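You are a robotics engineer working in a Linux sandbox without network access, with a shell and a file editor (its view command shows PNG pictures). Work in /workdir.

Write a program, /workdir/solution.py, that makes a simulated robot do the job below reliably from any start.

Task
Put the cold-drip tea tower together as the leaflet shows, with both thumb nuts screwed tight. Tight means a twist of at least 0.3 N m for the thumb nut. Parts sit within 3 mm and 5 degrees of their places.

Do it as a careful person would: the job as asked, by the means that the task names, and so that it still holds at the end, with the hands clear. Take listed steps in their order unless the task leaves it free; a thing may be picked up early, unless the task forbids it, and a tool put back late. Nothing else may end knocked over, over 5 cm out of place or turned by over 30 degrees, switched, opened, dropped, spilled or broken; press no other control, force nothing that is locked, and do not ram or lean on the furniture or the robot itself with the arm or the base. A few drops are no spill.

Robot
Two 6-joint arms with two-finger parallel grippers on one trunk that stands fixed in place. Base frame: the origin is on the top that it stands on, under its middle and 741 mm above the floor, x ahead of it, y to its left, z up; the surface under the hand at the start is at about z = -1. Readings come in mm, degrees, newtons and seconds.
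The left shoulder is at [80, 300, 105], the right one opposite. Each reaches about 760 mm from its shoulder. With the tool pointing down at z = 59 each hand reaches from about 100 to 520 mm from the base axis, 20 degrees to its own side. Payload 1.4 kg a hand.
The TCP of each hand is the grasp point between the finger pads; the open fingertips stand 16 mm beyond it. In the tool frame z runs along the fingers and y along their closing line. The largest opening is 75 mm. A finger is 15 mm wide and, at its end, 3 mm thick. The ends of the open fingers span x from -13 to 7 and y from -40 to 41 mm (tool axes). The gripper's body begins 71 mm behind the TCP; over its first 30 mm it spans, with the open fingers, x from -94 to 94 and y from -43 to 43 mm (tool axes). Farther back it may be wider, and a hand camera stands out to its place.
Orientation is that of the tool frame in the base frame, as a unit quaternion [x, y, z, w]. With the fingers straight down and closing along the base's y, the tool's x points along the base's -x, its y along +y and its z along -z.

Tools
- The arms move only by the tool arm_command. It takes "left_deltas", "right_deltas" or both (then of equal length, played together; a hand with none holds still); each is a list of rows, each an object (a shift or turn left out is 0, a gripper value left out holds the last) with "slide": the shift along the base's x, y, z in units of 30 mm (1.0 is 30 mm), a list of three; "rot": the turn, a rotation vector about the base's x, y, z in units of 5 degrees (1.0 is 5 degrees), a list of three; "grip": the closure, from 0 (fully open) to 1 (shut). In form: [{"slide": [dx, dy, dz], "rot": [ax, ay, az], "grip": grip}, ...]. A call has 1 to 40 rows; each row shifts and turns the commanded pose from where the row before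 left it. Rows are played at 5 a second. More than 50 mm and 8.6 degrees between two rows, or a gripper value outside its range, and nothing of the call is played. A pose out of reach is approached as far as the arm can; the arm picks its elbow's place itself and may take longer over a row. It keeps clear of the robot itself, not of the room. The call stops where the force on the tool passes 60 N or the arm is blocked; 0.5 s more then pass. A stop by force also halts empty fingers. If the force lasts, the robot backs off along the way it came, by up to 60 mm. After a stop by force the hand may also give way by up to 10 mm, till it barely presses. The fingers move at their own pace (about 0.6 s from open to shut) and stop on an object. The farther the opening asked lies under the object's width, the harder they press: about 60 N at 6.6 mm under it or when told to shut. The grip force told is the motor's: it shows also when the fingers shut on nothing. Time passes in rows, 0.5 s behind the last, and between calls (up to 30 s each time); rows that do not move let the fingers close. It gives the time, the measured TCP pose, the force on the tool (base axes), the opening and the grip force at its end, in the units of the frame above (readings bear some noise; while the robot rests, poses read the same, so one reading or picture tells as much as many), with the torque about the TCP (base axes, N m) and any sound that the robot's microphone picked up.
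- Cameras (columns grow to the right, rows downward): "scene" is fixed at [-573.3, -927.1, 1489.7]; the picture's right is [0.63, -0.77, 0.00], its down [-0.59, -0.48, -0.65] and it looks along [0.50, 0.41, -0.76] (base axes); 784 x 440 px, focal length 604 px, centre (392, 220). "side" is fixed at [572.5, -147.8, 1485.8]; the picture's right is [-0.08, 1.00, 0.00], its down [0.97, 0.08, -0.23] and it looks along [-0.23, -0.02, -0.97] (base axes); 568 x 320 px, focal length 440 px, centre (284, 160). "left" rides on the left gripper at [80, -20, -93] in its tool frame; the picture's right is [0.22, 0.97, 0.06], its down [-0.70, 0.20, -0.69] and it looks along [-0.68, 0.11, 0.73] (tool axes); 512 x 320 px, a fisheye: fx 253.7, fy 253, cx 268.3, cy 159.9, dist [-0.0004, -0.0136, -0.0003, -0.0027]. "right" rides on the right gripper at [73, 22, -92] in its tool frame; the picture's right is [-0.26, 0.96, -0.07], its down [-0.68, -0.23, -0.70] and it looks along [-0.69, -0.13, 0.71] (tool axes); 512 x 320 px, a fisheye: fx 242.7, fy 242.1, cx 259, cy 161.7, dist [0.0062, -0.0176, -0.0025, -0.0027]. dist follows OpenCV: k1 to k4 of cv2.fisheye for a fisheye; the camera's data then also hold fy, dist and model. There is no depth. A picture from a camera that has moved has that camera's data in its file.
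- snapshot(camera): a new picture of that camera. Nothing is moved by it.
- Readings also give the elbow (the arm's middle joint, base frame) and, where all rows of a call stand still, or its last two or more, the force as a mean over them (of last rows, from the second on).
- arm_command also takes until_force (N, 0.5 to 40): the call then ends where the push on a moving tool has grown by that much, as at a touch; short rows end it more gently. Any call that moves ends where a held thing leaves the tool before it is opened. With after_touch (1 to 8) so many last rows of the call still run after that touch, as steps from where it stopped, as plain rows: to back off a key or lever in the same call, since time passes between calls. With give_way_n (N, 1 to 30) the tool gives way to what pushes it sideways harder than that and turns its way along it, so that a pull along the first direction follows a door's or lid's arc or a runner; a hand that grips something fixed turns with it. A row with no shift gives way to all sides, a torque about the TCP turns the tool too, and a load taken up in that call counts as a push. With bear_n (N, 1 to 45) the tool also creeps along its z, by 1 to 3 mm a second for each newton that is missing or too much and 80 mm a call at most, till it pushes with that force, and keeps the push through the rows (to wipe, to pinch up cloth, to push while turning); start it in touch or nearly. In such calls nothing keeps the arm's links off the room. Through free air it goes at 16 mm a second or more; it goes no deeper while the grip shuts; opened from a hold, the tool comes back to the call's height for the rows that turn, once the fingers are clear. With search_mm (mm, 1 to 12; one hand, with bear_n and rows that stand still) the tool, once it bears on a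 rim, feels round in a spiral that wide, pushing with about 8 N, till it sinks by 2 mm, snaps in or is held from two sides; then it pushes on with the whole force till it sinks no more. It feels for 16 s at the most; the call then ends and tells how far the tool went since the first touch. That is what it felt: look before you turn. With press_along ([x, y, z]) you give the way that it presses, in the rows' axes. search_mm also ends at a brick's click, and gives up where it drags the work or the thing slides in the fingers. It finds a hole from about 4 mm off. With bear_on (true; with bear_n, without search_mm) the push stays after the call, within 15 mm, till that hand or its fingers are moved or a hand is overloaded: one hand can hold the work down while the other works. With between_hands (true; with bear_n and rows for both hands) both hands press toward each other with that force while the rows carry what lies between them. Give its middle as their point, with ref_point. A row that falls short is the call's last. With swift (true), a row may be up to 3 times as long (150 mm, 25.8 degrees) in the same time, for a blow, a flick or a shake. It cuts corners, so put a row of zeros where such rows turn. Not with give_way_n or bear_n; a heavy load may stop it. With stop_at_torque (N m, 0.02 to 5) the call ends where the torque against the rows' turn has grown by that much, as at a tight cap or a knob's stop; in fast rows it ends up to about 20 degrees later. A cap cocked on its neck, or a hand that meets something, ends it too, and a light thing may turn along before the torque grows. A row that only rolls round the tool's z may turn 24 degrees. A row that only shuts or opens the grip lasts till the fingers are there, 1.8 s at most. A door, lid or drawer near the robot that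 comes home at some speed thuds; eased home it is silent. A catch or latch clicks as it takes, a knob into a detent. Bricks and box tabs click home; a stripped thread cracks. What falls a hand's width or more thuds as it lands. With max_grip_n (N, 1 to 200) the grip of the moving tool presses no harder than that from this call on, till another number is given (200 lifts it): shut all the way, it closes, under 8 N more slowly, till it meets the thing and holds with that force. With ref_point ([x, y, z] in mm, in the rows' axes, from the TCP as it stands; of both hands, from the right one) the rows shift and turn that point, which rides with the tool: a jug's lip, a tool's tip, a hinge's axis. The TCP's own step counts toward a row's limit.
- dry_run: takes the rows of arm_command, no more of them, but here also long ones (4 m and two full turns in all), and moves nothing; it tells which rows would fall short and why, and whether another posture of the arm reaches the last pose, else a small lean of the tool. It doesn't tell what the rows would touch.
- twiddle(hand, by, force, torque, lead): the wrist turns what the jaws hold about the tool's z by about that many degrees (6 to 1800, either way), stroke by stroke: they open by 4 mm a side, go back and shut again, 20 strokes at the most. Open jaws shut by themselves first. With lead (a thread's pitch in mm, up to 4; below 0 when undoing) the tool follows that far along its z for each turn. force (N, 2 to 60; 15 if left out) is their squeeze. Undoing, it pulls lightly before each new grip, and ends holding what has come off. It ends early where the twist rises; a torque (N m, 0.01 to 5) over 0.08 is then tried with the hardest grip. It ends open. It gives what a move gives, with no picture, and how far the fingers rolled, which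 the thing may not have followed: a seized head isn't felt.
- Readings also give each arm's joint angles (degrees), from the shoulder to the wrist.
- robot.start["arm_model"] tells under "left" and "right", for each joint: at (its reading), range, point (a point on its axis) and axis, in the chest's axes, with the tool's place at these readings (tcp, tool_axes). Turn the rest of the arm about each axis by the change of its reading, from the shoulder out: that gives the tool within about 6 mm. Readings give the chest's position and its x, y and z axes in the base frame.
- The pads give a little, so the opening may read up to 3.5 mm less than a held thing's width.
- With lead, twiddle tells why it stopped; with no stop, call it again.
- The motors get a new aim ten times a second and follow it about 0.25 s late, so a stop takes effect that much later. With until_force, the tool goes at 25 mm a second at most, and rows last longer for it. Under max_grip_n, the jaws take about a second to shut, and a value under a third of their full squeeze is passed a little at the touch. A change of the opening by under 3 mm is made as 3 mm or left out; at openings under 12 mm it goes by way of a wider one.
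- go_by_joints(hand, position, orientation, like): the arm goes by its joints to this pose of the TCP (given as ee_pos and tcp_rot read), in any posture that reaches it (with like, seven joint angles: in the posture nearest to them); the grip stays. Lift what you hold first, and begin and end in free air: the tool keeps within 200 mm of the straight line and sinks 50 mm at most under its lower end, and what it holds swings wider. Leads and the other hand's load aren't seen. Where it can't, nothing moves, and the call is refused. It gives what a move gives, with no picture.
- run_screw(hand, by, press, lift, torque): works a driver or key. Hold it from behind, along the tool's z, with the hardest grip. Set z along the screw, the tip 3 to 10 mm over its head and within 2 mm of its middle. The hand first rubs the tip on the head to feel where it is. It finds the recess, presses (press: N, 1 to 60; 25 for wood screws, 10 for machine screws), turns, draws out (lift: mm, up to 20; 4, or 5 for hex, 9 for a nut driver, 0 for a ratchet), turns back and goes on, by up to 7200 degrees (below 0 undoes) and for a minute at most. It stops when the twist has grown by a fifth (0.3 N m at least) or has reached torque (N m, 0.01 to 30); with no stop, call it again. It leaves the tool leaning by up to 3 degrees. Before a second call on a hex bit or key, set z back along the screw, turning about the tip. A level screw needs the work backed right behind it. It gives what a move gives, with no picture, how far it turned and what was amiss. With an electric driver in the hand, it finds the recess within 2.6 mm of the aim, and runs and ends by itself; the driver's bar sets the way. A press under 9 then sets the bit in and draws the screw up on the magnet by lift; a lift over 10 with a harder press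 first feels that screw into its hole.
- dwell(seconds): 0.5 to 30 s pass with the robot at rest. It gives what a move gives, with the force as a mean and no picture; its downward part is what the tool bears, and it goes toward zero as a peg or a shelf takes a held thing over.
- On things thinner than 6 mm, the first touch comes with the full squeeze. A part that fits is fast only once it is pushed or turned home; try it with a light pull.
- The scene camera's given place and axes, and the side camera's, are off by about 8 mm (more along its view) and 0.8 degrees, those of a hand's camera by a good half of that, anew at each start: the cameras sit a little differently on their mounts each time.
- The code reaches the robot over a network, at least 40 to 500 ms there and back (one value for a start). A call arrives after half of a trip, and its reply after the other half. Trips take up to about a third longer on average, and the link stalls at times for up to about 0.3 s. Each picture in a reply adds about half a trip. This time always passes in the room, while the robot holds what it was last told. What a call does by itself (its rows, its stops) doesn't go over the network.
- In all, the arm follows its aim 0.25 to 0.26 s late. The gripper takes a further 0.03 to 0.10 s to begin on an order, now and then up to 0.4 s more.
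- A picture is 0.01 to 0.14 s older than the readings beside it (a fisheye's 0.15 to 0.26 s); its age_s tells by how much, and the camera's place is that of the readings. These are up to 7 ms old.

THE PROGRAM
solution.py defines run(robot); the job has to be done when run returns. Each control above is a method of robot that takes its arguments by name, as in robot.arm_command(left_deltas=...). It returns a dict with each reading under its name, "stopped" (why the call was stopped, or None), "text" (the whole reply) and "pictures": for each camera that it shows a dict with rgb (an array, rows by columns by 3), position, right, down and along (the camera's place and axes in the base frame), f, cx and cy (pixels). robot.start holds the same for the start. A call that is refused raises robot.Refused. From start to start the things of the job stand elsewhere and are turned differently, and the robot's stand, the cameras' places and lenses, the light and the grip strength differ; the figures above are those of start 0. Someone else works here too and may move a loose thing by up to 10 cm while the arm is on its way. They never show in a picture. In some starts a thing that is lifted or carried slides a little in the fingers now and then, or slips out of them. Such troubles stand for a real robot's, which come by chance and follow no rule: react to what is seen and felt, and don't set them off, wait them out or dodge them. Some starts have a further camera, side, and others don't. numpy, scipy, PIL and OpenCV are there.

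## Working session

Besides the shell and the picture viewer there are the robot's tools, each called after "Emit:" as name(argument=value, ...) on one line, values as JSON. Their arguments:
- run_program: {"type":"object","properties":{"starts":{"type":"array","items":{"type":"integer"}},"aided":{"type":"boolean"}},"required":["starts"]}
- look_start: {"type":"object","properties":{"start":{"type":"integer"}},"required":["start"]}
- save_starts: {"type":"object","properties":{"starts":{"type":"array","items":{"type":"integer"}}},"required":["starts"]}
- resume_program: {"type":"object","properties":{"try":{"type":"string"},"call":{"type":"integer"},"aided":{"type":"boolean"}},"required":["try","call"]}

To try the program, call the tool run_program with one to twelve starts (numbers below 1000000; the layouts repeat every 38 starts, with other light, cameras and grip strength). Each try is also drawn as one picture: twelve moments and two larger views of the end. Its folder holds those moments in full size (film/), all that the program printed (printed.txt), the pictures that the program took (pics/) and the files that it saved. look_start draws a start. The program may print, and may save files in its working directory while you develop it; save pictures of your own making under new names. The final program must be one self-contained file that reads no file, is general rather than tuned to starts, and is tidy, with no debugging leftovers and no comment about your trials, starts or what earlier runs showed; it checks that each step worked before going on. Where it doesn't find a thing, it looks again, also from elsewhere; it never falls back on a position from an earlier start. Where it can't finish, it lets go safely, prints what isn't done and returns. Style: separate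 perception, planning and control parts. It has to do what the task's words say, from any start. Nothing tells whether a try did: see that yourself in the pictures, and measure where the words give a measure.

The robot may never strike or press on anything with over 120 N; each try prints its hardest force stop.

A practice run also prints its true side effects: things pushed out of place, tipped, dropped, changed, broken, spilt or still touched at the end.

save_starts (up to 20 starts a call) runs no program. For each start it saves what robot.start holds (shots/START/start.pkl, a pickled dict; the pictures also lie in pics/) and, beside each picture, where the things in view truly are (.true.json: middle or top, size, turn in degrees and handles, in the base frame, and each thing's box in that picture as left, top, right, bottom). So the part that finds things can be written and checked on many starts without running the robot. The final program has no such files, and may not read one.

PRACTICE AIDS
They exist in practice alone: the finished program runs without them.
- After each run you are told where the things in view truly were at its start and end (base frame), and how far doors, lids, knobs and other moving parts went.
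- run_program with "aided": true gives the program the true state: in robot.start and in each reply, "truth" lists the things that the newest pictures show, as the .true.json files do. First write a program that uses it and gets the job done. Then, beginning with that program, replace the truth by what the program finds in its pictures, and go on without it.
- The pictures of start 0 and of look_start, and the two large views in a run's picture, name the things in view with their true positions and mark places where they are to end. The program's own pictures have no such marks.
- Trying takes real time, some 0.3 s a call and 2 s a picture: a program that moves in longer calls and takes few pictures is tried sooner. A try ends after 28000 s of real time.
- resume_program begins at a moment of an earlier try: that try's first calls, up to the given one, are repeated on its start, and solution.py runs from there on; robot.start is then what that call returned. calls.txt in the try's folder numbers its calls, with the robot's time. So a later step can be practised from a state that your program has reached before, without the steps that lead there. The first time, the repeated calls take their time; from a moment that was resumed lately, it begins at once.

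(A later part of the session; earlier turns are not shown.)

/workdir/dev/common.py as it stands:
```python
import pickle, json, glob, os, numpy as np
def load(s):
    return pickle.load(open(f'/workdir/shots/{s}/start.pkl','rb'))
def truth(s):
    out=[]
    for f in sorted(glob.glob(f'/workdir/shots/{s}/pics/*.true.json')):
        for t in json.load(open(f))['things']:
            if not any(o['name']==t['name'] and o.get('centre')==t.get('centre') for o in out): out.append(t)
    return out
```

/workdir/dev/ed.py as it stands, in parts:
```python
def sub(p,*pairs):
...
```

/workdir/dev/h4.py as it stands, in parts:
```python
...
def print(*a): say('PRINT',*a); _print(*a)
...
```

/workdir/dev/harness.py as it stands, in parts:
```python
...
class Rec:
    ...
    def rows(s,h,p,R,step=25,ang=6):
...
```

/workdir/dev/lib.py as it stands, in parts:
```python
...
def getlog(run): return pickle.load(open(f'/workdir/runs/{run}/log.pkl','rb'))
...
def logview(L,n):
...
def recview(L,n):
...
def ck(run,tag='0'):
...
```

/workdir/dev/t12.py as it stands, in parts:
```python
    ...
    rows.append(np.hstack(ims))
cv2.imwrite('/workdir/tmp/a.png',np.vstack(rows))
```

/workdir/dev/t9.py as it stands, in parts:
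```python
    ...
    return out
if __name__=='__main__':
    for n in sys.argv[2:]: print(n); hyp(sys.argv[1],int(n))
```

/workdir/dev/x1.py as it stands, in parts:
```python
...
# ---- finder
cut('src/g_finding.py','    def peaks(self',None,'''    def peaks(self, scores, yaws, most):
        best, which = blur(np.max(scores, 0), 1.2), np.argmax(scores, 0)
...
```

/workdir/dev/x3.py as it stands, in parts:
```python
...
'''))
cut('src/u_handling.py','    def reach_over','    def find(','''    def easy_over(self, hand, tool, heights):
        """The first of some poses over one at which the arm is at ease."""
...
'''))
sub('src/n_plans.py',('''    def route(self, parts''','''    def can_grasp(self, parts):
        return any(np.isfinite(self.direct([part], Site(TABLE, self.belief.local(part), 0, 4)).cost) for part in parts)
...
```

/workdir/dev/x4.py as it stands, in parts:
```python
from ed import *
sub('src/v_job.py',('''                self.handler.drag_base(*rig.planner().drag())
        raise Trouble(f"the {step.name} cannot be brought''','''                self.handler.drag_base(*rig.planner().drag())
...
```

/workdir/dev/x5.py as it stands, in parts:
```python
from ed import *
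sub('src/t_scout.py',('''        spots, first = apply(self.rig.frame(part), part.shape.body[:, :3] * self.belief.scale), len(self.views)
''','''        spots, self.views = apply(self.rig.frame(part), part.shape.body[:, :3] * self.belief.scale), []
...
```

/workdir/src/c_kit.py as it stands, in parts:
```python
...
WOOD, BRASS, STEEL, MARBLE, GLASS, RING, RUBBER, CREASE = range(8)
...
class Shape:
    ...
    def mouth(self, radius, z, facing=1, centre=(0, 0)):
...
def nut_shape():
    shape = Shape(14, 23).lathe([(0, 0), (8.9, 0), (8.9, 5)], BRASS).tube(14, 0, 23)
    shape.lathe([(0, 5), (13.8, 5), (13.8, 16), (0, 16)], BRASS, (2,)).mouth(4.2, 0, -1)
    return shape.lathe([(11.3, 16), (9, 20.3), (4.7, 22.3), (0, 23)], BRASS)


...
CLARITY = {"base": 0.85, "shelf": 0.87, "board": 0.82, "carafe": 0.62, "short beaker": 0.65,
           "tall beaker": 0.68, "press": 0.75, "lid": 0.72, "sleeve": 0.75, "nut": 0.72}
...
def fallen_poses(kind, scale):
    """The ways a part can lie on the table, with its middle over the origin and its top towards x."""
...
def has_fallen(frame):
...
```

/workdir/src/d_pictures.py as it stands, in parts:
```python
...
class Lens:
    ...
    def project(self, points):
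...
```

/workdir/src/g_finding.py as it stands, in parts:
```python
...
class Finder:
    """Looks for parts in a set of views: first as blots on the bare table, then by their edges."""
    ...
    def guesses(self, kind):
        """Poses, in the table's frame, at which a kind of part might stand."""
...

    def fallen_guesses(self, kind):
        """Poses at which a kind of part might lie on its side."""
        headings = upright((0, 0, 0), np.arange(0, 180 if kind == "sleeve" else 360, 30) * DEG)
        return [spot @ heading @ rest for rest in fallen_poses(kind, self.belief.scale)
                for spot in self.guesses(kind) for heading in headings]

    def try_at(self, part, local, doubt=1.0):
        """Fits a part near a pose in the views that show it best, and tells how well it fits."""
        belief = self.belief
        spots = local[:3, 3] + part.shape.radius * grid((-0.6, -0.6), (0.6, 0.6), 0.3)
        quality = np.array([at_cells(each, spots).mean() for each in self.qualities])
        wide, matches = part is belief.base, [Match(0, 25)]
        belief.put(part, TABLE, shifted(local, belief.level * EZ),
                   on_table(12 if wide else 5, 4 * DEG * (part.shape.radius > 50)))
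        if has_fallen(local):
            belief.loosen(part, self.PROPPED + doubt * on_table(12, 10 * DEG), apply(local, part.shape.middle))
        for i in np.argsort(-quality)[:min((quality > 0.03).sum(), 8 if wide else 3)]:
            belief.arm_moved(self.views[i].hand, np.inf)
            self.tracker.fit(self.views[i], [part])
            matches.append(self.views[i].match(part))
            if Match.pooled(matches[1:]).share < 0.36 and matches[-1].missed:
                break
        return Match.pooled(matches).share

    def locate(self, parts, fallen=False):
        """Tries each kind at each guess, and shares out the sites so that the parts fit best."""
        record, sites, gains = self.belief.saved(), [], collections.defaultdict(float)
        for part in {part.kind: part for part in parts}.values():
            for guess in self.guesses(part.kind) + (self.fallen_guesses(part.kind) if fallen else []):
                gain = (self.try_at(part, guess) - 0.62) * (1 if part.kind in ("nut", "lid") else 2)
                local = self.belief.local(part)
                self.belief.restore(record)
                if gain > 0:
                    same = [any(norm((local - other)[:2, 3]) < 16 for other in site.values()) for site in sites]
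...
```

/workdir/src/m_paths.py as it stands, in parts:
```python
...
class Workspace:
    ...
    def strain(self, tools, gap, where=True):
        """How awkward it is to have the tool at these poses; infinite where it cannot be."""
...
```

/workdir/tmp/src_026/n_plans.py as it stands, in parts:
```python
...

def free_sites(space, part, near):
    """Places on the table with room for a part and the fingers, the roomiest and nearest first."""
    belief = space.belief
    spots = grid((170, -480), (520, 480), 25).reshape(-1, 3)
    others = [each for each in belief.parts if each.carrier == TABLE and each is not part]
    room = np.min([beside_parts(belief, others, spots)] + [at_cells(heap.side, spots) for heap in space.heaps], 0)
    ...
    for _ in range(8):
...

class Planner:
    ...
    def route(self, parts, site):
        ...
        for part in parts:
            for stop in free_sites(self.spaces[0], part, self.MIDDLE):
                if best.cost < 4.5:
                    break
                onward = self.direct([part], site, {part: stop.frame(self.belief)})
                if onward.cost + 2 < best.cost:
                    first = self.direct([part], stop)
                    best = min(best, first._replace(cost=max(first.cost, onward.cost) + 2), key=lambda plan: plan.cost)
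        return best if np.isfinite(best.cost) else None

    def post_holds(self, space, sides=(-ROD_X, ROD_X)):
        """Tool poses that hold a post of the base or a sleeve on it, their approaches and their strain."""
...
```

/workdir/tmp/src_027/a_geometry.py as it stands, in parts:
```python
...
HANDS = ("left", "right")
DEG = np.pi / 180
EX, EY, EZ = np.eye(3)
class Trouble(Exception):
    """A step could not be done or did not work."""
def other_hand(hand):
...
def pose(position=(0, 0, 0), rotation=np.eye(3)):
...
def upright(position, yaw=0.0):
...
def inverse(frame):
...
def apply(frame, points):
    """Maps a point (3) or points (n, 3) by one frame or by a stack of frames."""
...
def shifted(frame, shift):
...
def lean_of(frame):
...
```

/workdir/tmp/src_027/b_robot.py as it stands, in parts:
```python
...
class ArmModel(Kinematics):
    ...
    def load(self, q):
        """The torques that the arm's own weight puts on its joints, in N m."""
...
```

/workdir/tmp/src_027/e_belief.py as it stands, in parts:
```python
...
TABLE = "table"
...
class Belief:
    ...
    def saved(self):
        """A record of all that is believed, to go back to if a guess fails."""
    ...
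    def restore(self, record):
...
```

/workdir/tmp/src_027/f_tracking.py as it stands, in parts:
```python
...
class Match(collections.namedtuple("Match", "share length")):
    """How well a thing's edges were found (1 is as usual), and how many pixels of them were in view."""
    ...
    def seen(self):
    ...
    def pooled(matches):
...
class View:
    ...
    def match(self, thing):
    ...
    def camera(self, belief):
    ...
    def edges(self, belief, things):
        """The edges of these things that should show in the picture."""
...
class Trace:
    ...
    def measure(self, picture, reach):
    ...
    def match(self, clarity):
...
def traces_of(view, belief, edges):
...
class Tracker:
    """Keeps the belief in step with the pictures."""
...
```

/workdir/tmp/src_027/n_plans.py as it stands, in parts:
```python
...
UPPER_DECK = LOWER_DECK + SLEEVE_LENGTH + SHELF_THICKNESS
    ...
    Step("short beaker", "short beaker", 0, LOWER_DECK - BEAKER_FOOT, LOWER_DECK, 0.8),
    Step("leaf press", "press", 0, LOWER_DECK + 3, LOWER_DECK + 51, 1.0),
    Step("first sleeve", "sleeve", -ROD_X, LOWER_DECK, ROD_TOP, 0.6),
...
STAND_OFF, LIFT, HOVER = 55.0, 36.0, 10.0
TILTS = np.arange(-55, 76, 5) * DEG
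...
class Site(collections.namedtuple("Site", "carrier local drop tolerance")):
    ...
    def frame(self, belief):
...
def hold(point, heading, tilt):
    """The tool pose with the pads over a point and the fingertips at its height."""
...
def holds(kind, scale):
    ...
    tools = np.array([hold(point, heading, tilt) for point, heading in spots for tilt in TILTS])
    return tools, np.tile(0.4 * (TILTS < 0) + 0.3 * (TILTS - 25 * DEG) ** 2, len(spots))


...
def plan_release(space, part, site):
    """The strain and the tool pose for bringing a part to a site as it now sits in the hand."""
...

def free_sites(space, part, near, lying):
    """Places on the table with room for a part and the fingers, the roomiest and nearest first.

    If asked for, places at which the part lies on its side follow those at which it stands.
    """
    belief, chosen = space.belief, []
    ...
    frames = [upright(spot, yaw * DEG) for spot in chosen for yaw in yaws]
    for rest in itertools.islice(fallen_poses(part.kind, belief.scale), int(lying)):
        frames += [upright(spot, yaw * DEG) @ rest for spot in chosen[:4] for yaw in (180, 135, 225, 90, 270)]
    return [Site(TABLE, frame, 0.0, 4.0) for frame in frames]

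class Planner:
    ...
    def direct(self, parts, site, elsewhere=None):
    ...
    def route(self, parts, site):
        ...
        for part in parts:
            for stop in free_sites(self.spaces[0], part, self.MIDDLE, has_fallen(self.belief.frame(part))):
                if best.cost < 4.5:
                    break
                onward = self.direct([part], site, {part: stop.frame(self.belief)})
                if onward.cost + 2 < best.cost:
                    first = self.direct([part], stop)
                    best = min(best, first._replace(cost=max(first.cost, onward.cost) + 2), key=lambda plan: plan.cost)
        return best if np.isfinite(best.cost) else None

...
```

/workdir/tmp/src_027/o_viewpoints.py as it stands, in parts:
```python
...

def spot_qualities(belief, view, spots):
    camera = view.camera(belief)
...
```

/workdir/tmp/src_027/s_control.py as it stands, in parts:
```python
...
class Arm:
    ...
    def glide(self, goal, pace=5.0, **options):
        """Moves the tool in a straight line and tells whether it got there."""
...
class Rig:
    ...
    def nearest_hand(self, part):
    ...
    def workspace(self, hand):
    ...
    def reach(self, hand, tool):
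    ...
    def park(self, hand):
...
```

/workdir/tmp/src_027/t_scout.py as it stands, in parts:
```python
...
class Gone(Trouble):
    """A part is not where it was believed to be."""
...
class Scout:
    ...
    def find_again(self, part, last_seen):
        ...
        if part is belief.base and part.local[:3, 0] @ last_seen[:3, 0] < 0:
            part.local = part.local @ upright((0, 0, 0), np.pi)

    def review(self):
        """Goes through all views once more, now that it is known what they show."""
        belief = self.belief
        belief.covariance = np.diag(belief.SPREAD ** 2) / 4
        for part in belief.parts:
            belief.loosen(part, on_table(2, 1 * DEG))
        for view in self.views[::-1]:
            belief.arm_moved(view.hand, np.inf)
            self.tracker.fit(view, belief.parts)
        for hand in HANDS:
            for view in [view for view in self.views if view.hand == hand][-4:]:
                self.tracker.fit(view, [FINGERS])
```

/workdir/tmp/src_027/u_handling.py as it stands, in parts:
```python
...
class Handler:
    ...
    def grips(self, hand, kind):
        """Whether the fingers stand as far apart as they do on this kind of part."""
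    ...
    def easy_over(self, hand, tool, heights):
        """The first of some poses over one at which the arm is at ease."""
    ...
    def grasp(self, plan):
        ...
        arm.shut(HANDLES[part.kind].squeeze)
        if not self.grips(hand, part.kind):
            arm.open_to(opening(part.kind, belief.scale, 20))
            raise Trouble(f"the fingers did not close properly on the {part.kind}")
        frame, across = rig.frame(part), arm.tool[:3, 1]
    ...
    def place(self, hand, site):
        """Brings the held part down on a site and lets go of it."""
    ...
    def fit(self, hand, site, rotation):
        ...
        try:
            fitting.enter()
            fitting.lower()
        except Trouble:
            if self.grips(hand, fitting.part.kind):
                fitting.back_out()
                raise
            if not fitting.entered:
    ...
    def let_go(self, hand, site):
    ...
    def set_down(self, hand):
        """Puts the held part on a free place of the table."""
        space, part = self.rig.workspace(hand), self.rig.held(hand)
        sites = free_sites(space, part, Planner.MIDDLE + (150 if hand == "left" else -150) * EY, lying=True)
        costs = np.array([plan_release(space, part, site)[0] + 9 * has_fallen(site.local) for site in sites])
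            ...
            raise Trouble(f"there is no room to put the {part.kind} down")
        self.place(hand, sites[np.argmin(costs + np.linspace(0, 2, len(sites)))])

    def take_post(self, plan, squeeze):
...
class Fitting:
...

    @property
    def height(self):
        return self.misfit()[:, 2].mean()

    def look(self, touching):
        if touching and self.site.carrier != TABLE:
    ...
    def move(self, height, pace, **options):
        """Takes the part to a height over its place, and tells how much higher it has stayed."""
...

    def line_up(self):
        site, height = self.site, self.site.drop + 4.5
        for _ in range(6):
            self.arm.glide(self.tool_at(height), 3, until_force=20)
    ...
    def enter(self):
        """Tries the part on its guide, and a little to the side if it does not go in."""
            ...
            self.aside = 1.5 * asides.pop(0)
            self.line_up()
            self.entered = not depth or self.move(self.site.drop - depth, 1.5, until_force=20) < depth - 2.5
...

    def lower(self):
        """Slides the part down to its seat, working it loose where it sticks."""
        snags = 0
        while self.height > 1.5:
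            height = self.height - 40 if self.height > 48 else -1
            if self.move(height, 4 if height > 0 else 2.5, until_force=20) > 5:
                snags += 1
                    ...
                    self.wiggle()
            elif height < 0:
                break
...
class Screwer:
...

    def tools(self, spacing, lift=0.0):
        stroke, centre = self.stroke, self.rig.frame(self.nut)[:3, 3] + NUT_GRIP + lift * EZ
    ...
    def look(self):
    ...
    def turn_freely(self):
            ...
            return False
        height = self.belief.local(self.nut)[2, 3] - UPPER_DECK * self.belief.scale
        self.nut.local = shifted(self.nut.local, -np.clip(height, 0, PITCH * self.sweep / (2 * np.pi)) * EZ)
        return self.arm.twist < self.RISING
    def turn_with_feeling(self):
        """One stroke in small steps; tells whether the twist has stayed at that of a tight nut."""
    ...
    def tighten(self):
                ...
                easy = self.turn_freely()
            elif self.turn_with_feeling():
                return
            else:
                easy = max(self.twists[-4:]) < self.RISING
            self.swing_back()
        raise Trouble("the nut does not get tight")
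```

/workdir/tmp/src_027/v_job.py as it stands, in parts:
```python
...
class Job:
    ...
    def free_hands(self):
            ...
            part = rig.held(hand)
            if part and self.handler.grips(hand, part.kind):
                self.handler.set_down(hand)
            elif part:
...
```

```bash
cd /workdir/dev && python - <<'E'
from ed import *
sub('src/n_plans.py',('''    return tools, np.tile(0.4 * (TILTS < 0) + 0.3 * (TILTS - 25 * DEG) ** 2, len(spots))
''','''    rim_edge_on = (kind == "carafe") * np.exp(-((TILTS - 52 * DEG) / (12 * DEG)) ** 2)
    return tools, np.tile(0.4 * (TILTS < 0) + 0.3 * (TILTS - 25 * DEG) ** 2 + 1.2 * rim_edge_on, len(spots))
'''),('LOWER_DECK + 51, 1.0)','LOWER_DECK + 51, 0.7)'))
sub('src/o_viewpoints.py',('''def spot_qualities(''','''def close_views(space, spot, gap):
    """Tool poses all round a spot on the table that bring the camera near it."""
    tilts = np.arange(30, -46, -15) * DEG
    tools = np.array([[hold(spot + 55 * EZ, heading * DEG, tilt) for tilt in tilts] for heading in range(-180, 180, 45)])
    costs = space.strain(tools, gap) - tilts
    return [row[cost.argmin()] for row, cost in zip(tools, costs) if cost.min() < 2]


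def spot_qualities('''))
sub('src/g_finding.py',('''    def fallen_guesses(self, kind):
        """Poses at which a kind of part might lie on its side."""
        headings = upright((0, 0, 0), np.arange(0, 180 if kind == "sleeve" else 360, 30) * DEG)
        return [spot @ heading @ rest for rest in fallen_poses(kind, self.belief.scale)
                for spot in self.guesses(kind) for heading in headings]

    def try_at(self, part, local, doubt=1.0):
''','''    def fallen_guesses(self, kind, spots):
        """Poses at which a kind of part might lie on its side."""
        headings = upright((0, 0, 0), np.arange(0, 180 if kind == "sleeve" else 360, 30) * DEG)
        return [spot @ heading @ rest for rest in fallen_poses(kind, self.belief.scale)
                for spot in spots for heading in headings]

    def try_at(self, part, local, doubt=1.0, most_views=3):
'''),("8 if wide else 3)]","8 if wide else most_views)]"),
('''            for guess in self.guesses(part.kind) + (self.fallen_guesses(part.kind) if fallen else []):
''','''            spots = self.guesses(part.kind)
            for guess in spots + self.fallen_guesses(part.kind, spots * fallen):
'''))
open('/workdir/src/g_finding.py','a').write('''
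    def reconsider(self, part):
        """Chooses anew among all the ways in which a part can rest at its place."""
        belief, record, fits = self.belief, self.belief.saved(), []
        spot = pose(apply(belief.local(part), part.shape.middle * belief.scale) * [1, 1, 0])
        for guess in [spot] + self.fallen_guesses(part.kind, [spot]):
            share, local = self.try_at(part, guess, 0.7, 6), belief.local(part)
            fits.append((share - 0.03 * has_fallen(guess) - 0.4 * abs(lean_of(local) - lean_of(guess)), local))
            belief.restore(record)
        self.try_at(part, max(fits, key=lambda fit: fit[0])[1], 0.2, 6)
''')
sub('src/t_scout.py',('''            part.local = part.local @ upright((0, 0, 0), np.pi)
''','''            part.local = part.local @ upright((0, 0, 0), np.pi)
        self.study(part)

    def study(self, part):
        """Decides how a nut lies from close by, since its two ends look alike from afar."""
        rig, hand, views = self.rig, self.rig.nearest_hand(part), []
        if part.kind != "nut":
            return
        rig.park(other_hand(hand))
        spot = apply(rig.frame(part), part.shape.middle) * [1, 1, 0]
        for tool in close_views(rig.workspace(hand), spot, rig.arms[hand].gap):
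            rig.reach(hand, tool)
            views.append(rig.look(hand))
        if views:
            Finder(self.tracker, views).reconsider(part)
'''))
sub('src/u_handling.py',('''        if not self.grips(hand, part.kind):
            raise Gone(part)
        self.rig.look(hand)''','''        if not self.grips(hand, part.kind):
            raise Trouble(f"the {part.kind} has slipped")
        self.rig.look(hand)'''),
('''            fitting.enter()
            fitting.lower()
''','''            fitting.enter()
            if fitting.part.kind == "press":
                fitting.lower(4)
                fitting.line_up(4)
            fitting.lower(-1)
'''),
('''        self.place(hand, sites[np.argmin(costs + np.linspace(0, 2, len(sites)))])
''','''        site = sites[np.argmin(costs + np.linspace(0, 2, len(sites)))]
        release = plan_release(space, part, site)[1]
        self.rig.reach(hand, self.easy_over(hand, release, (45, 25, HOVER)))
        self.rig.arms[hand].glide(release, 2.5, until_force=20)
        self.let_go(hand, site)
        self.scout.study(part)
'''),
('''    def line_up(self):
        site, height = self.site, self.site.drop + 4.5
''','''    def line_up(self, height):
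        site = self.site
'''),('self.line_up()','self.line_up(self.site.drop + 4.5)'),
('''    def lower(self):
        """Slides the part down to its seat, working it loose where it sticks."""
        snags = 0
        while self.height > 1.5:
            height = self.height - 40 if self.height > 48 else -1
            if self.move(height, 4 if height > 0 else 2.5, until_force=20) > 5:''','''    def lower(self, floor):
        """Slides the part down to a height over its seat, working it loose where it sticks."""
        snags = 0
        while self.height > floor + 2.5:
            height = self.height - 40 if self.height > 48 else floor
            if self.move(height, 4 if height > floor else 2.5, until_force=20) > 5:'''),
('elif height < 0:','elif height == floor:'),
('''        height = self.belief.local(self.nut)[2, 3] - UPPER_DECK * self.belief.scale
        self.nut.local = shifted(self.nut.local, -np.clip(height, 0,''','''        self.nut.local = shifted(self.nut.local, -np.clip(self.height, 0,'''),
('''    def tools(self, spacing, lift=0.0):''','''    @property
    def height(self):
        return self.belief.local(self.nut)[2, 3] - UPPER_DECK * self.belief.scale

    def tools(self, spacing, lift=0.0):'''),
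('''            elif self.turn_with_feeling():
                return
''','''            elif self.turn_with_feeling():
                if self.height > 2.2:
                    raise Trouble("the nut binds above the shelf")
                return
'''))
sub('src/v_job.py',('''            if part and self.handler.grips(hand, part.kind):
                self.handler.set_down(hand)''','''            if part and rig.arms[hand].gap > 1:
                self.handler.set_down(hand)'''))
E
grep -n "def lean_of" -A4 ../src/a_geometry.py
cat > t13.py <<'E'
from lib import *
for run,N in (('027_start17',(528,531,533)),('027_start17',(549,553,556,558)),('027_start18',(500,503,505)),('027_start21',(435,438,441,443))):
    L=getlog(run); b,v=recview(L,N[-1]); cks=[pickle.load(open(f,'rb')) for f in glob.glob(f'/workdir/runs/{run}/ck_*.pkl')]; b.covariance=max([c for c in cks if c['n']<=N[0]],key=lambda c:c['n'])['cov']
    p=max([p for p in b.parts if p.kind=='nut'],key=lambda p:v.match(p).length); print(run,N,'was',b.frame(p)[:3,2])
    F=Finder(Tracker(b),[logview(L,n) for n in N]); R=[]; ta=F.try_at
    def tr(part,l,*a): r=ta(part,l,*a); R.append((r,b.frame(part)[:3,2])); return r
    F.try_at=tr; t0=time.time(); F.reconsider(p); print(time.time()-t0,'now',b.frame(p)[:3,2]); seen=[]
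    for r,a in sorted(R,key=lambda r:-r[0]):
        if all(a@s<0.9 for s in seen) and len(seen)<4: seen.append(a); print('  %.2f'%r,a)
E
python t13.py
```

```text
120:def lean_of(frame):
121-    return np.arccos(np.clip(frame[2, 2], -1, 1))
122-
123-
124-def tool_rotation(heading, tilt, roll=0.0):
027_start17 (528, 531, 533) was [-0. -0.  1.]
16.73195791244507 now [-0. -0.  1.]
  1.05 [-0. -0.  1.]
  0.84 [-0.61  0.35  0.71]
  0.80 [ 0.01 -0.   -1.  ]
  0.72 [-0.87  0.44 -0.22]
027_start17 (549, 553, 556, 558) was [-0.  0.  1.]
19.4716694355011 now [0. 0. 1.]
  0.99 [0. 0. 1.]
  0.87 [ 0.  0. -1.]
  0.66 [ 0.05 -0.74  0.67]
  0.56 [0.01 0.67 0.74]
027_start18 (500, 503, 505) was [-0.35 -0.42  0.84]
14.65430474281311 now [-0.  0.  1.]
  1.04 [-0.  0.  1.]
  0.89 [-0.23 -0.59  0.77]
  0.71 [-0.02 -0.05 -1.  ]
  0.71 [-0.08 -0.71 -0.7 ]
027_start21 (435, 438, 441, 443) was [ 0.89  0.46 -0.04]
17.138455152511597 now [-0.89 -0.44 -0.1 ]
  0.99 [-0.89 -0.44 -0.1 ]
  0.95 [-0.59 -0.34  0.73]
  0.87 [ 0.89  0.46 -0.01]
  0.75 [-0.61  0.42  0.67]
```

```bash
cd /workdir/dev && sed -n '1,172p' ../src/c_kit.py
```

```text
# =============================================================================
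# Models of the kit (nominal size; one common scale is measured at each run)
# =============================================================================

WOOD, BRASS, STEEL, MARBLE, GLASS, RING, RUBBER, CREASE = range(8)
SPACING, WIRE = 2.0, 2.4


def arc(radius, start=0.0, end=360.0, centre=(0, 0)):
    """Rows of x, y and outward normal along an arc; a radius below 0 makes a hole."""
    count = max(int(abs(radius) * (end - start) * DEG / SPACING), int((end - start) / 18))
    angle = (start + (np.arange(count) + 0.5) / count * (end - start)) * DEG
    out = np.c_[np.cos(angle), np.sin(angle)]
    return np.c_[centre + abs(radius) * out, np.sign(radius) * out]


def line(start, end):
    """Rows of x, y and outward normal along a side that runs anticlockwise."""
    start, end = np.array(start, float), np.array(end, float)
    count = max(2, int(norm(end - start) / SPACING))
    along = unit(end - start)
    return np.c_[start + np.outer((np.arange(count) + 0.5) / count, end - start),
                 np.tile([along[1], -along[0]], (count, 1))]


def mirrored(*quarter):
    quarter = np.concatenate(quarter)
    return np.concatenate([quarter * [x, y, x, y] for x in (1, -1) for y in (1, -1)])


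def box_faces(low, high):
    """Half spaces (normal, offset) of a box."""
    return np.c_[np.r_[np.eye(3), -np.eye(3)], np.r_[high, np.negative(low)]]


class Shape:
    """The edges that a part shows in pictures and the solids with which it hides others.

    The origin is the middle of the part's foot and z is up.
    """

    def __init__(self, radius, height):
        self.radius, self.height, self.middle = radius, height, height / 2 * EZ
        self.edges = np.zeros((0, 14))  # point, tangent, two face normals, stuff, sharp
        self.flanks = np.zeros((0, 7))  # centre, radius, slope (r, z), stuff
        self.drums, self.blocks = [], []
        self.tubes, self.slabs = [], []

    def tube(self, radius, low, high, bore=-99, x=0):
        self.tubes.append((x, bore, radius, low, high))
        return self

    def slab(self, length, width, low, high):
        self.slabs.append((length, width, low, high))
        return self

    def distance(self, points):
        """How far points are from the tubes and slabs that the part fills."""
        x, y, z = points.T
        parts = [(corner_distance(np.abs(x) - length, np.abs(y) - width), low, high)
                 for length, width, low, high in self.slabs]
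        for centre, bore, radius, low, high in self.tubes:
            out = np.hypot(x - centre, y)
            parts.append((np.maximum(out - radius, bore - out), low, high))
        return np.min([corner_distance(side, np.maximum(low - z, z - high)) for side, low, high in parts], 0)

    def body(self):
        """Spheres that stand in for the part while it is carried."""
        points, chosen = self.edges[:, :3], [0]
        apart = norm(points - points[0])
        while apart.max() > 11:
            chosen.append(apart.argmax())
            apart = np.minimum(apart, norm(points - points[chosen[-1]]))
        cores = [beads((x, 0, low + radius), (x, 0, high - radius), radius, 4)
                 for x, _, radius, low, high in self.tubes if high - low > 1.9 * radius]
        return np.concatenate([np.c_[points[chosen], np.full(len(chosen), 1.0)]] + cores)

    def hulls(self):
        """The corners of convex bodies that together cover the part."""
        rims = [(arc(radius + 2, centre=(x, 0))[::2, :2], low, high) for x, _, radius, low, high in self.tubes]
        rims += [(mirrored([[length, width, 0, 0]])[:, :2], low, high) for length, width, low, high in self.slabs]
        return [np.c_[np.r_[rim, rim], np.repeat([low, high], len(rim))] for rim, low, high in rims]

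    def edge(self, contour, z, below, above, stuff, sharp=True):
        """A level edge between two faces whose normals are given as (outward, up)."""
        one = np.ones((len(contour), 1))
        out = contour[:, 2:]
        rows = np.c_[contour[:, :2], z * one, -out[:, 1], out[:, 0], 0 * one, out * below[0],
                     below[1] * one, out * above[0], above[1] * one, stuff * one, sharp * one]
        self.edges = np.r_[self.edges, rows]
        return self

    def ring(self, radius, z, stuff=RING):
        return self.edge(arc(radius), z, (0, -1), (0, 1), stuff)

    def plate(self, contour, low, high, stuff):
        self.edge(contour, low, (0, -1), (1, 0), stuff)
        return self.edge(contour, high, (1, 0), (0, 1), stuff)

    def mouth(self, radius, z, facing=1, centre=(0, 0)):
        return self.edge(arc(-radius, centre=centre), z, (0, facing), (0, facing), CREASE)

    def flank(self, start, end, stuff, centre=(0, 0)):
        """The side of a cone between two profile points (radius, z)."""
        radius, z = line(start, end).T[:2]
        slope = unit(np.subtract(end, start))
        self.flanks = np.r_[self.flanks, [(*centre, h, r, *slope, stuff) for r, h in zip(radius, z)]]
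        return self

    def lathe(self, profile, stuff, sharp=(), centre=(0, 0)):
        """An opaque turned body; sharp lists the profile points that show as creases."""
        profile = np.array(profile, float)
        normals = unit(np.diff(profile, axis=0))[:, ::-1] * [1, -1]
        for i, (radius, z) in enumerate(profile[1:-1], 1):
            self.edge(arc(radius, centre=centre), z, normals[i - 1], normals[i], stuff, i in sharp)
        for start, end in zip(profile, profile[1:]):
            if end[1] > start[1] and min(start[0], end[0]) > 0:
                self.flank(start, end, stuff, centre)
                self.drums.append((*centre, min(start[0], end[0]), start[1], end[1]))
        return self

    def outline(self, eye):
        """Points, tangents, outward normals and stuffs of the edges turned to the eye."""
        e = self.edges
        sight = unit(eye - e[:, :3])
        a, b = (sight * e[:, 6:9]).sum(1), (sight * e[:, 9:12]).sum(1)
        border, crease = a * b < 0, (a > 0) & (b > 0) & (e[:, 13] > 0)
        level = np.c_[e[:, :6], np.abs(b)[:, None] * e[:, 6:9] + np.abs(a)[:, None] * e[:, 9:12],
                      np.where(border, e[:, 12], CREASE)]
        f = np.r_[self.flanks, self.flanks]
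        sight = eye - f[:, :3]
        cosine = (f[:, 3] + f[:, 4] / f[:, 5] * sight[:, 2]) / (norm(sight[:, :2]) + 1e-9)
        angle = (np.arctan2(sight[:, 1], sight[:, 0])
                 + np.repeat([1, -1], len(self.flanks)) * np.arccos(np.clip(cosine, -1, 1)))
        out = np.c_[np.cos(angle), np.sin(angle), 0 * angle]
        sides = np.c_[f[:, :3] + f[:, 3:4] * out, f[:, 4:5] * out + f[:, 5:6] * EZ,
                      f[:, 5:6] * out - f[:, 4:5] * EZ, f[:, 6]]
        rows = np.r_[level, sides][np.r_[border | crease, np.abs(cosine) < 0.95]]
        return rows[:, :3], rows[:, 3:6], rows[:, 6:9], rows[:, 9].astype(int)

    def hides(self, eye, points, swell):
        """Which points lie behind this part when its solids are swollen by that much."""
        rays = points - eye
        hidden = np.zeros(len(points), bool)
        for faces in self.blocks:
            enter, leave = ray_span(eye, rays, faces + [0, 0, 0, swell])
            hidden |= enter < leave
        for x, y, radius, low, high in self.drums:
            slab = np.array([[0, 0, 1, high + swell], [0, 0, -1, swell - low]])
            enter, leave = ray_span(eye, rays, slab)
            offset, square = eye[:2] - (x, y), norm(rays[:, :2]) ** 2 + 1e-9
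            middle = -(rays[:, :2] @ offset) / square
            half = np.sqrt(np.maximum(middle ** 2 - (offset @ offset - (radius + swell) ** 2) / square, 0))
            hidden |= np.maximum(enter, middle - half) < np.minimum(leave, middle + half)
        return hidden


def ray_span(eye, rays, faces):
    """The shares of each ray at which it enters and leaves a convex body."""
    rate = rays @ faces[:, :3].T + 1e-9
    share = (faces[:, 3] - faces[:, :3] @ eye) / rate
    return np.where(rate < 0, share, 0).max(1).clip(0), np.where(rate > 0, share, 1).min(1).clip(None, 1)


ROD_X, ROD_RADIUS, ROD_TOP, THREAD_START, PITCH = 75.0, 4.0, 238.0, 224.0, 1.25
SLAB_TOP, RECESS_FLOOR, POST_TOP = 22.0, 16.0, 118.0
SHELF_THICKNESS, SLEEVE_LENGTH, BEAKER_FOOT = 12.0, 82.0, 16.0
```

```bash
cd /workdir/dev && cat > t14.py <<'E'
from lib import *
def crop(v,b,p,k=5):
    c=apply(b.frame(p,v.joints),p.shape.middle); u=np.round(v.lens.project(apply(inverse(v.camera(b)),c)))
    im=cv2.resize(cv2.getRectSubPix(np.uint8(255*(v.picture.rgb[...,::-1]/255.)**.7),(73,73),tuple(map(float,u))),None,fx=k,fy=k,interpolation=cv2.INTER_CUBIC)
    e=v.edges(b,[p])
    if e:
        t=traces_of(v,b,e)[p].measure(v.picture,2)
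        for x,c,o in zip(t.pixels,t.clear,t.offsets): cv2.circle(im,tuple(np.int32((x-u+36.5)*k)),1,(255,0,255) if c>.5 and abs(o)<1.2 else (255,255,0),-1)
        cv2.putText(im,'%.2f'%t.match(CLARITY[p.kind]).share,(5,20),0,.6,(255,255,255))
    return im
if __name__=='__main__':
    run,N='027_start17',(549,553,556,558)
    L=getlog(run); b,v=recview(L,N[-1]); b.covariance=ck(run,'7')[0].covariance
    p=max([p for p in b.parts if p.kind=='nut'],key=lambda p:v.match(p).length); V=[logview(L,n) for n in N]; F=Finder(Tracker(b),V); rows=[]; l=b.local(p); rec=b.saved()
    for g in (l,l@list(fallen_poses('nut',b.scale))[-1]):
        b.restore(rec); print(F.try_at(p,g,.7,6),b.local(p)[:3,3]); rows.append(np.hstack([crop(v,b,p) for v in V]))
    cv2.imwrite('/workdir/tmp/a.png',np.vstack(rows))
E
python t14.py
```

```text
0.9836288686426752 [344.14  20.31   0.19]
0.8627869360927232 [344.51  19.44  23.66]
```

View /workdir/tmp/a.png

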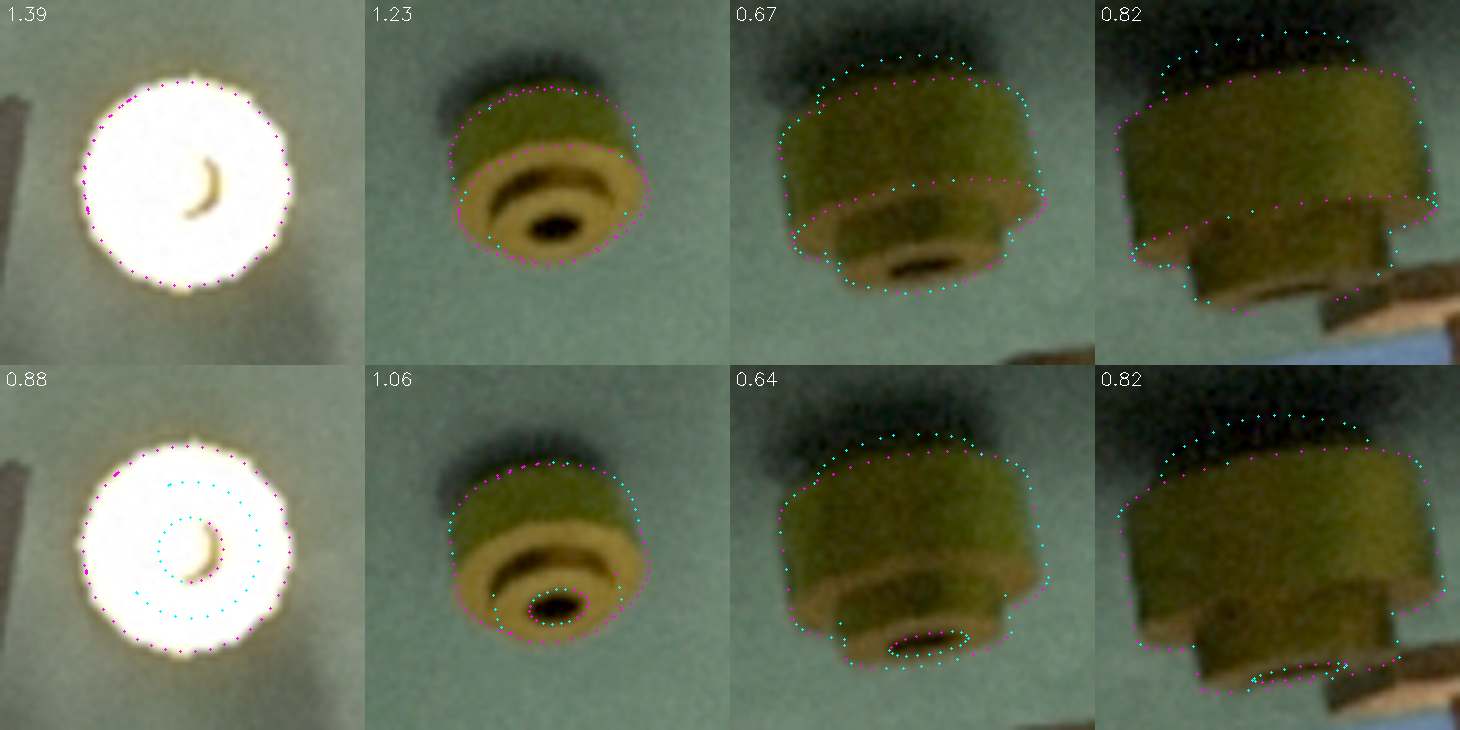

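```bash
cd /workdir/dev && python - <<'E'
from ed import *
sub('src/c_kit.py',("(8.9, 0), (8.9, 5)], BRASS).tube","(8.9, 0), (8.9, 5)], BRASS, (1,)).tube"),("BRASS, (2,)).mouth(4.2, 0, -1)","BRASS, (1, 2)).mouth(3.6, 0, -1)"))
sub('src/g_finding.py',("        return Match.pooled(matches).share\n","        return Match.pooled(matches)\n"),("(self.try_at(part, guess) - 0.62)","(self.try_at(part, guess).share - 0.62)"),
('''            share, local = self.try_at(part, guess, 0.7, 6), belief.local(part)
            fits.append((share - 0.03 * has_fallen(guess) - 0.4 * abs(lean_of(local) - lean_of(guess)), local))
''','''            match, local = self.try_at(part, guess, 0.7, 6), belief.local(part)
            fits.append((match.length * (match.share - 0.45 - 0.4 * abs(lean_of(local) - lean_of(guess))), local))
'''))
sub('dev/t13.py',("R.append((r,","R.append((r.length*(r.share-.45),"),("key=lambda p:v.match(p).length);","key=lambda p:v.match(p).length+999*has_fallen(b.frame(p)));"))
sub('dev/f1.py',("R.append((r,","R.append((r.share,"))
E
python t13.py
```

```text
027_start17 (528, 531, 533) was [-0.18  0.66  0.73]
17.766661643981934 now [ 0.04 -0.75 -0.66]
  449.02 [ 0.07 -0.75 -0.66]
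  361.13 [-0.05  0.73  0.68]
  247.17 [-0.81  0.58  0.12]
  222.74 [-0. -0.  1.]
027_start17 (549, 553, 556, 558) was [-0.  0.  1.]
22.18349027633667 now [ 0.    0.01 -1.  ]
  528.65 [ 0.    0.01 -1.  ]
  441.75 [0. 0. 1.]
  180.90 [ 0.05 -0.74  0.67]
  77.25 [ 0.67 -0.38  0.64]
027_start18 (500, 503, 505) was [-0.35 -0.42  0.84]
17.40452480316162 now [-0.  0.  1.]
  366.51 [-0.  0.  1.]
  303.97 [-0.01 -0.03 -1.  ]
  228.73 [-0.15 -0.62  0.77]
  152.75 [ 0.6  -0.34  0.73]
027_start21 (435, 438, 441, 443) was [ 0.89  0.46 -0.04]
21.115066289901733 now [-0.9  -0.43 -0.1 ]
  387.37 [-0.89 -0.44 -0.09]
  308.18 [0.89 0.46 0.  ]
  288.34 [-0.5  -0.51  0.7 ]
  224.38 [-0.02 -0.71  0.7 ]
```

```bash
cd /workdir/dev && cat p3.py; cat p2.py; nproc; free -m
```

```text
from lib import *
rng=np.random.default_rng(1)
for st in map(int,sys.argv[1:]):
    s0,T,b,H=world(st); J={h:parked(h) for h in HANDS}; out=[]; t0=time.time()
    planner=lambda: Planner([Workspace(b,H,h,J) for h in HANDS])
    for step in STEPS:
        ps=[p for p in b.kit if p.kind==step.kind and p.carrier==TABLE]; site=site_of(step,b)
        if not ps: continue
        p=ps[0]; rests=list(fallen_poses(p.kind,b.scale))
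        if rests:
            c=b.frame(p)[:3,3]*[1,1,0]+b.level*EZ; sp=Workspace(b,H,'left',J).changed({p:None})
            for k in range(200):
                F=upright(c,rng.uniform(0,6.3))@pose((30+k/3)*EX)@rests[rng.integers(len(rests))]
                if sp.room(moved(F,p.shape.body*b.scale)+[0,0,5,0]).min()>2: break
            b.put(p,TABLE,F,np.zeros(6)); w=step.kind[:5]+':'
            for k in range(4):
                P=planner().route([p],site)
                if P is None: w+='FAIL(%d %d %d l%d g%d)'%(*F[:2,3],yaw_of(F@pose(rotation=turn_about(EY,-np.pi/2)))/DEG,lean_of(F)/DEG,planner().can_grasp([p])); break
                w+='%s%.1f'%(P.hand[0],P.cost)
                if P.site is site: break
                w+='L' if has_fallen(P.site.local) else 'U'; b.put(p,TABLE,P.site.frame(b),np.zeros(6))
            out.append(w)
        b.put(p,b.base,site.frame(b),np.zeros(6))
    print(st,*out,'%.0fs'%(time.time()-t0),flush=True)
from lib import *
np.set_printoptions(precision=0)
def check(b,H,label):
    J={h:parked(h) for h in HANDS}; t0=time.time(); out=[]
    def planner(): return Planner([Workspace(b,H,h,J) for h in HANDS])
    def drag():
        ph,sh=planner().drag(); b.put(b.base,TABLE,shifted(b.frame(b.base),sh),np.zeros(6)); out.append('DRAG'+ph.hand[0])
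    try:
      for step in STEPS:
        ps=[p for p in b.kit if p.kind==step.kind and p.carrier==TABLE]; site=site_of(step,b)
        if not ps: p=[p for p in b.kit if p.kind==step.kind and not p.located][0]
        for k in range(6 if ps else 0):
            P=planner().route(ps,site)
            if P is None: out.append(step.name); drag(); continue
            p=P.part
            if P.site is site: out.append('%s%.1f'%(P.hand[0],P.cost)); break
            out.append('relay:'+step.kind); b.put(p,TABLE,P.site.frame(b),np.zeros(6))
        else:
            if ps: out.append('FAIL')
        b.put(p,b.base,site.frame(b),np.zeros(6))
        for k in range(5 if step.kind=='nut' else 0):
            F=planner().free_stroke(step); out.append("free%s%.0f"%(F.hand[0],(F.first-F.last)/DEG) if F else "nofree"); S=planner().braced_stroke(step)
            if S: out.append('[%s %.0f t%.0f h%.0f%s]'%(S[1].hand[0],(S[1].first-S[1].last)/DEG,S[1].tilt/DEG,S[0].tool[2,3],' same' if norm(S[0].tool[:2,3]-b.frame(p)[:2,3])<50 else '')); break
            out.append('screw'); drag()
    except Trouble as e: out.append('FAIL '+str(e))
    print(label,*out,'%.0fs'%(time.time()-t0),flush=True)
if __name__=='__main__':
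  for a in sys.argv[1:]:
    if 'start' in a: b,H=ck(os.path.basename(a)); H=list(H.values())
    else: s0,T,b,H=world(int(a))
    check(b,H,a)
2
               total        used        free      shared  buff/cache   available
Mem:            3984         367        3154          13         708        3617
Swap:              0           0           0
```

```bash
cd /workdir/dev && sed -i "s/        if rests:/        if rests and p.kind in os.environ.get('K',p.kind):/; s/w=step.kind\[:5\]+':'/w=step.kind[:5]+'%d:'%(lean_of(F)\/DEG)/" p3.py && (K=nut timeout 500 python p3.py 0 1 2 3 4 5 6 7 > ../tmp/p3.txt &) ; timeout 560 python p2.py $(seq 0 37) > ../tmp/p2.txt; cat ../tmp/p3.txt; grep -c . ../tmp/p2.txt; grep "FAIL\|DRAG\|relay\|nofree" ../tmp/p2.txt | cut -c1-250
```

```text
0 nut179:FAIL(526 24 4 l179 g1) nut179:FAIL(454 3 -127 l179 g1) 53s
1 nut89:l1.8 nut45:r2.0 1s
2 nut45:FAIL(638 53 -61 l45 g0) nut179:FAIL(376 44 -170 l179 g1) 53s
3 nut179:FAIL(553 268 14 l179 g1) nut45:l2.5 26s
4 nut179:FAIL(537 -21 -70 l179 g1) nut179:FAIL(285 29 -16 l179 g1) 54s
5 nut89:l2.1 nut131:l4.4Ll2.0 12s
6 nut45:l1.6 nut45:l2.6 1s
7 nut45:r5.6 nut89:FAIL(549 -171 -12 l89 g0) 55s
33
1 r1.5 l2.3 r1.2 r0.9 l1.4 l1.4 l2.3 l1.6 freer105 [r 105 t45 h163] l1.8 freer93 [r 93 t55 h153] relay:tall beaker l1.5 r1.9 40s
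2 r1.8 r2.3 r1.4 r0.9 l1.4 l1.5 l2.3 l1.6 freel122 [l 122 t65 h167] l2.7 freer98 [r 98 t65 h158] r1.4 relay:lid r1.9 15s
7 r1.9 r2.3 r1.4 r1.0 l1.5 r1.6 r2.4 r1.9 freel113 [r 98 t55 h141] second thumb nut DRAGl second thumb nut DRAGl r5.9 freel108 [l 105 t65 h141] r1.4 r1.9 51s
8 r1.5 r2.5 r1.3 l1.2 l1.4 r1.6 r2.7 l1.8 freel122 [l 122 t65 h172] r2.6 freer102 [r 102 t65 h163] r1.6 relay:lid r2.0 14s
17 r2.0 l3.5 r1.2 r1.1 r1.6 r1.7 r2.8 l1.6 freel102 [l 102 t45 h45] relay:nut r2.2 freer65 [r 65 t45 h153] r1.5 r2.3 15s
19 l1.7 lower shelf DRAGr l4.2 r1.6 r1.2 l1.8 l1.4 relay:shelf l4.1 first thumb nut DRAGl first thumb nut DRAGr r4.8 freel78 [l 78 t65 h166] l2.1 freer123 [r 123 t65 h166] r1.7 r2.8 55s
20 r1.7 l2.9 r1.4 r1.0 l1.5 relay:sleeve r1.7 l2.3 l1.8 freer85 [l 58 t35 h153] relay:nut r2.9 freer63 [r 63 t65 h67] r1.5 l2.6 14s
24 l1.7 l2.7 r1.3 r1.0 l1.7 l1.5 relay:shelf r2.5 l1.9 freel67 [l 67 t65 h174] relay:nut r2.0 freel90 [r 68 t65 h165] r1.6 r2.2 29s
29 r1.6 r2.6 r1.2 r1.8 r1.6 l1.5 r2.5 r2.2 freer75 [r 68 t65 h138] r1.7 freer128 screw DRAGl freer130 [l 123 t65 h138] r1.2 relay:lid r2.3 18s
32 r1.7 l3.0 r1.2 l0.9 l1.4 l1.5 relay:shelf r2.4 l1.6 freel105 [l 105 t65 h157] r1.7 freel85 [r 85 t45 h166] r1.7 relay:lid r2.2 13s
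```

```bash
cd /workdir/dev && python - <<'E'
from ed import *
sub('src/n_plans.py',('''def free_sites(space, part, near, lying):
    """Places on the table with room for a part and the fingers, the roomiest and nearest first.

    If asked for, places at which the part lies on its side follow those at which it stands.
    """''','''def free_sites(space, part, near):
    """Places on the table with room for a part and the fingers, the roomiest and nearest first.

    For a part that is not upright, places at which it lies follow those at which it stands.
    """'''),
('''    for rest in itertools.islice(fallen_poses(part.kind, belief.scale), int(lying)):
        frames += [upright(spot, yaw * DEG) @ rest for spot in chosen[:4] for yaw in (180, 135, 225, 90, 270)]
''','''    rests = list(fallen_poses(part.kind, belief.scale))
    if rests and (part.carrier in HANDS or has_fallen(belief.local(part))):
        rest = rests[-2 if part.carrier == TABLE and is_upside_down(belief.local(part)) else 0]
        frames += [upright(spot, yaw * DEG) @ rest for spot in chosen[:4] for yaw in (180, 135, 225, 90, 270)]
'''),
('''            for stop in free_sites(self.spaces[0], part, self.MIDDLE, has_fallen(self.belief.frame(part))):
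                if best.cost < 4.5:
                    break
                onward = self.direct([part], site, {part: stop.frame(self.belief)})
                if onward.cost + 2 < best.cost:
                    first = self.direct([part], stop)
                    best = min(best, first._replace(cost=max(first.cost, onward.cost) + 2), key=lambda plan: plan.cost)
''','''            for stop in free_sites(self.spaces[0], part, self.MIDDLE):
                if best.cost < 4.5:
                    break
                onward = self.direct([part], site, {part: stop.frame(self.belief)}).cost
                if is_upside_down(self.belief.local(part)):
                    onward = min(onward, 9)
                if onward + 2 < best.cost:
                    first = self.direct([part], stop)
                    best = min(best, first._replace(cost=max(first.cost, onward) + 2), key=lambda plan: plan.cost)
'''),('For a part that is not upright, places','For a held or fallen part, places'))
open('/workdir/src/c_kit.py','a').write('''

def is_upside_down(frame):
    return lean_of(frame) > 160 * DEG
''')
sub('src/u_handling.py',(" * EY, lying=True)"," * EY)"))
E
K=nut timeout 500 python p3.py 0 4; cd ..; dev/mk.sh e3
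```

```text
0 nut179:l4.5Ll1.7 nut179:l4.6Ll2.2 39s
4 nut89:l4.5Ll1.3 nut45:r2.0 23s
```

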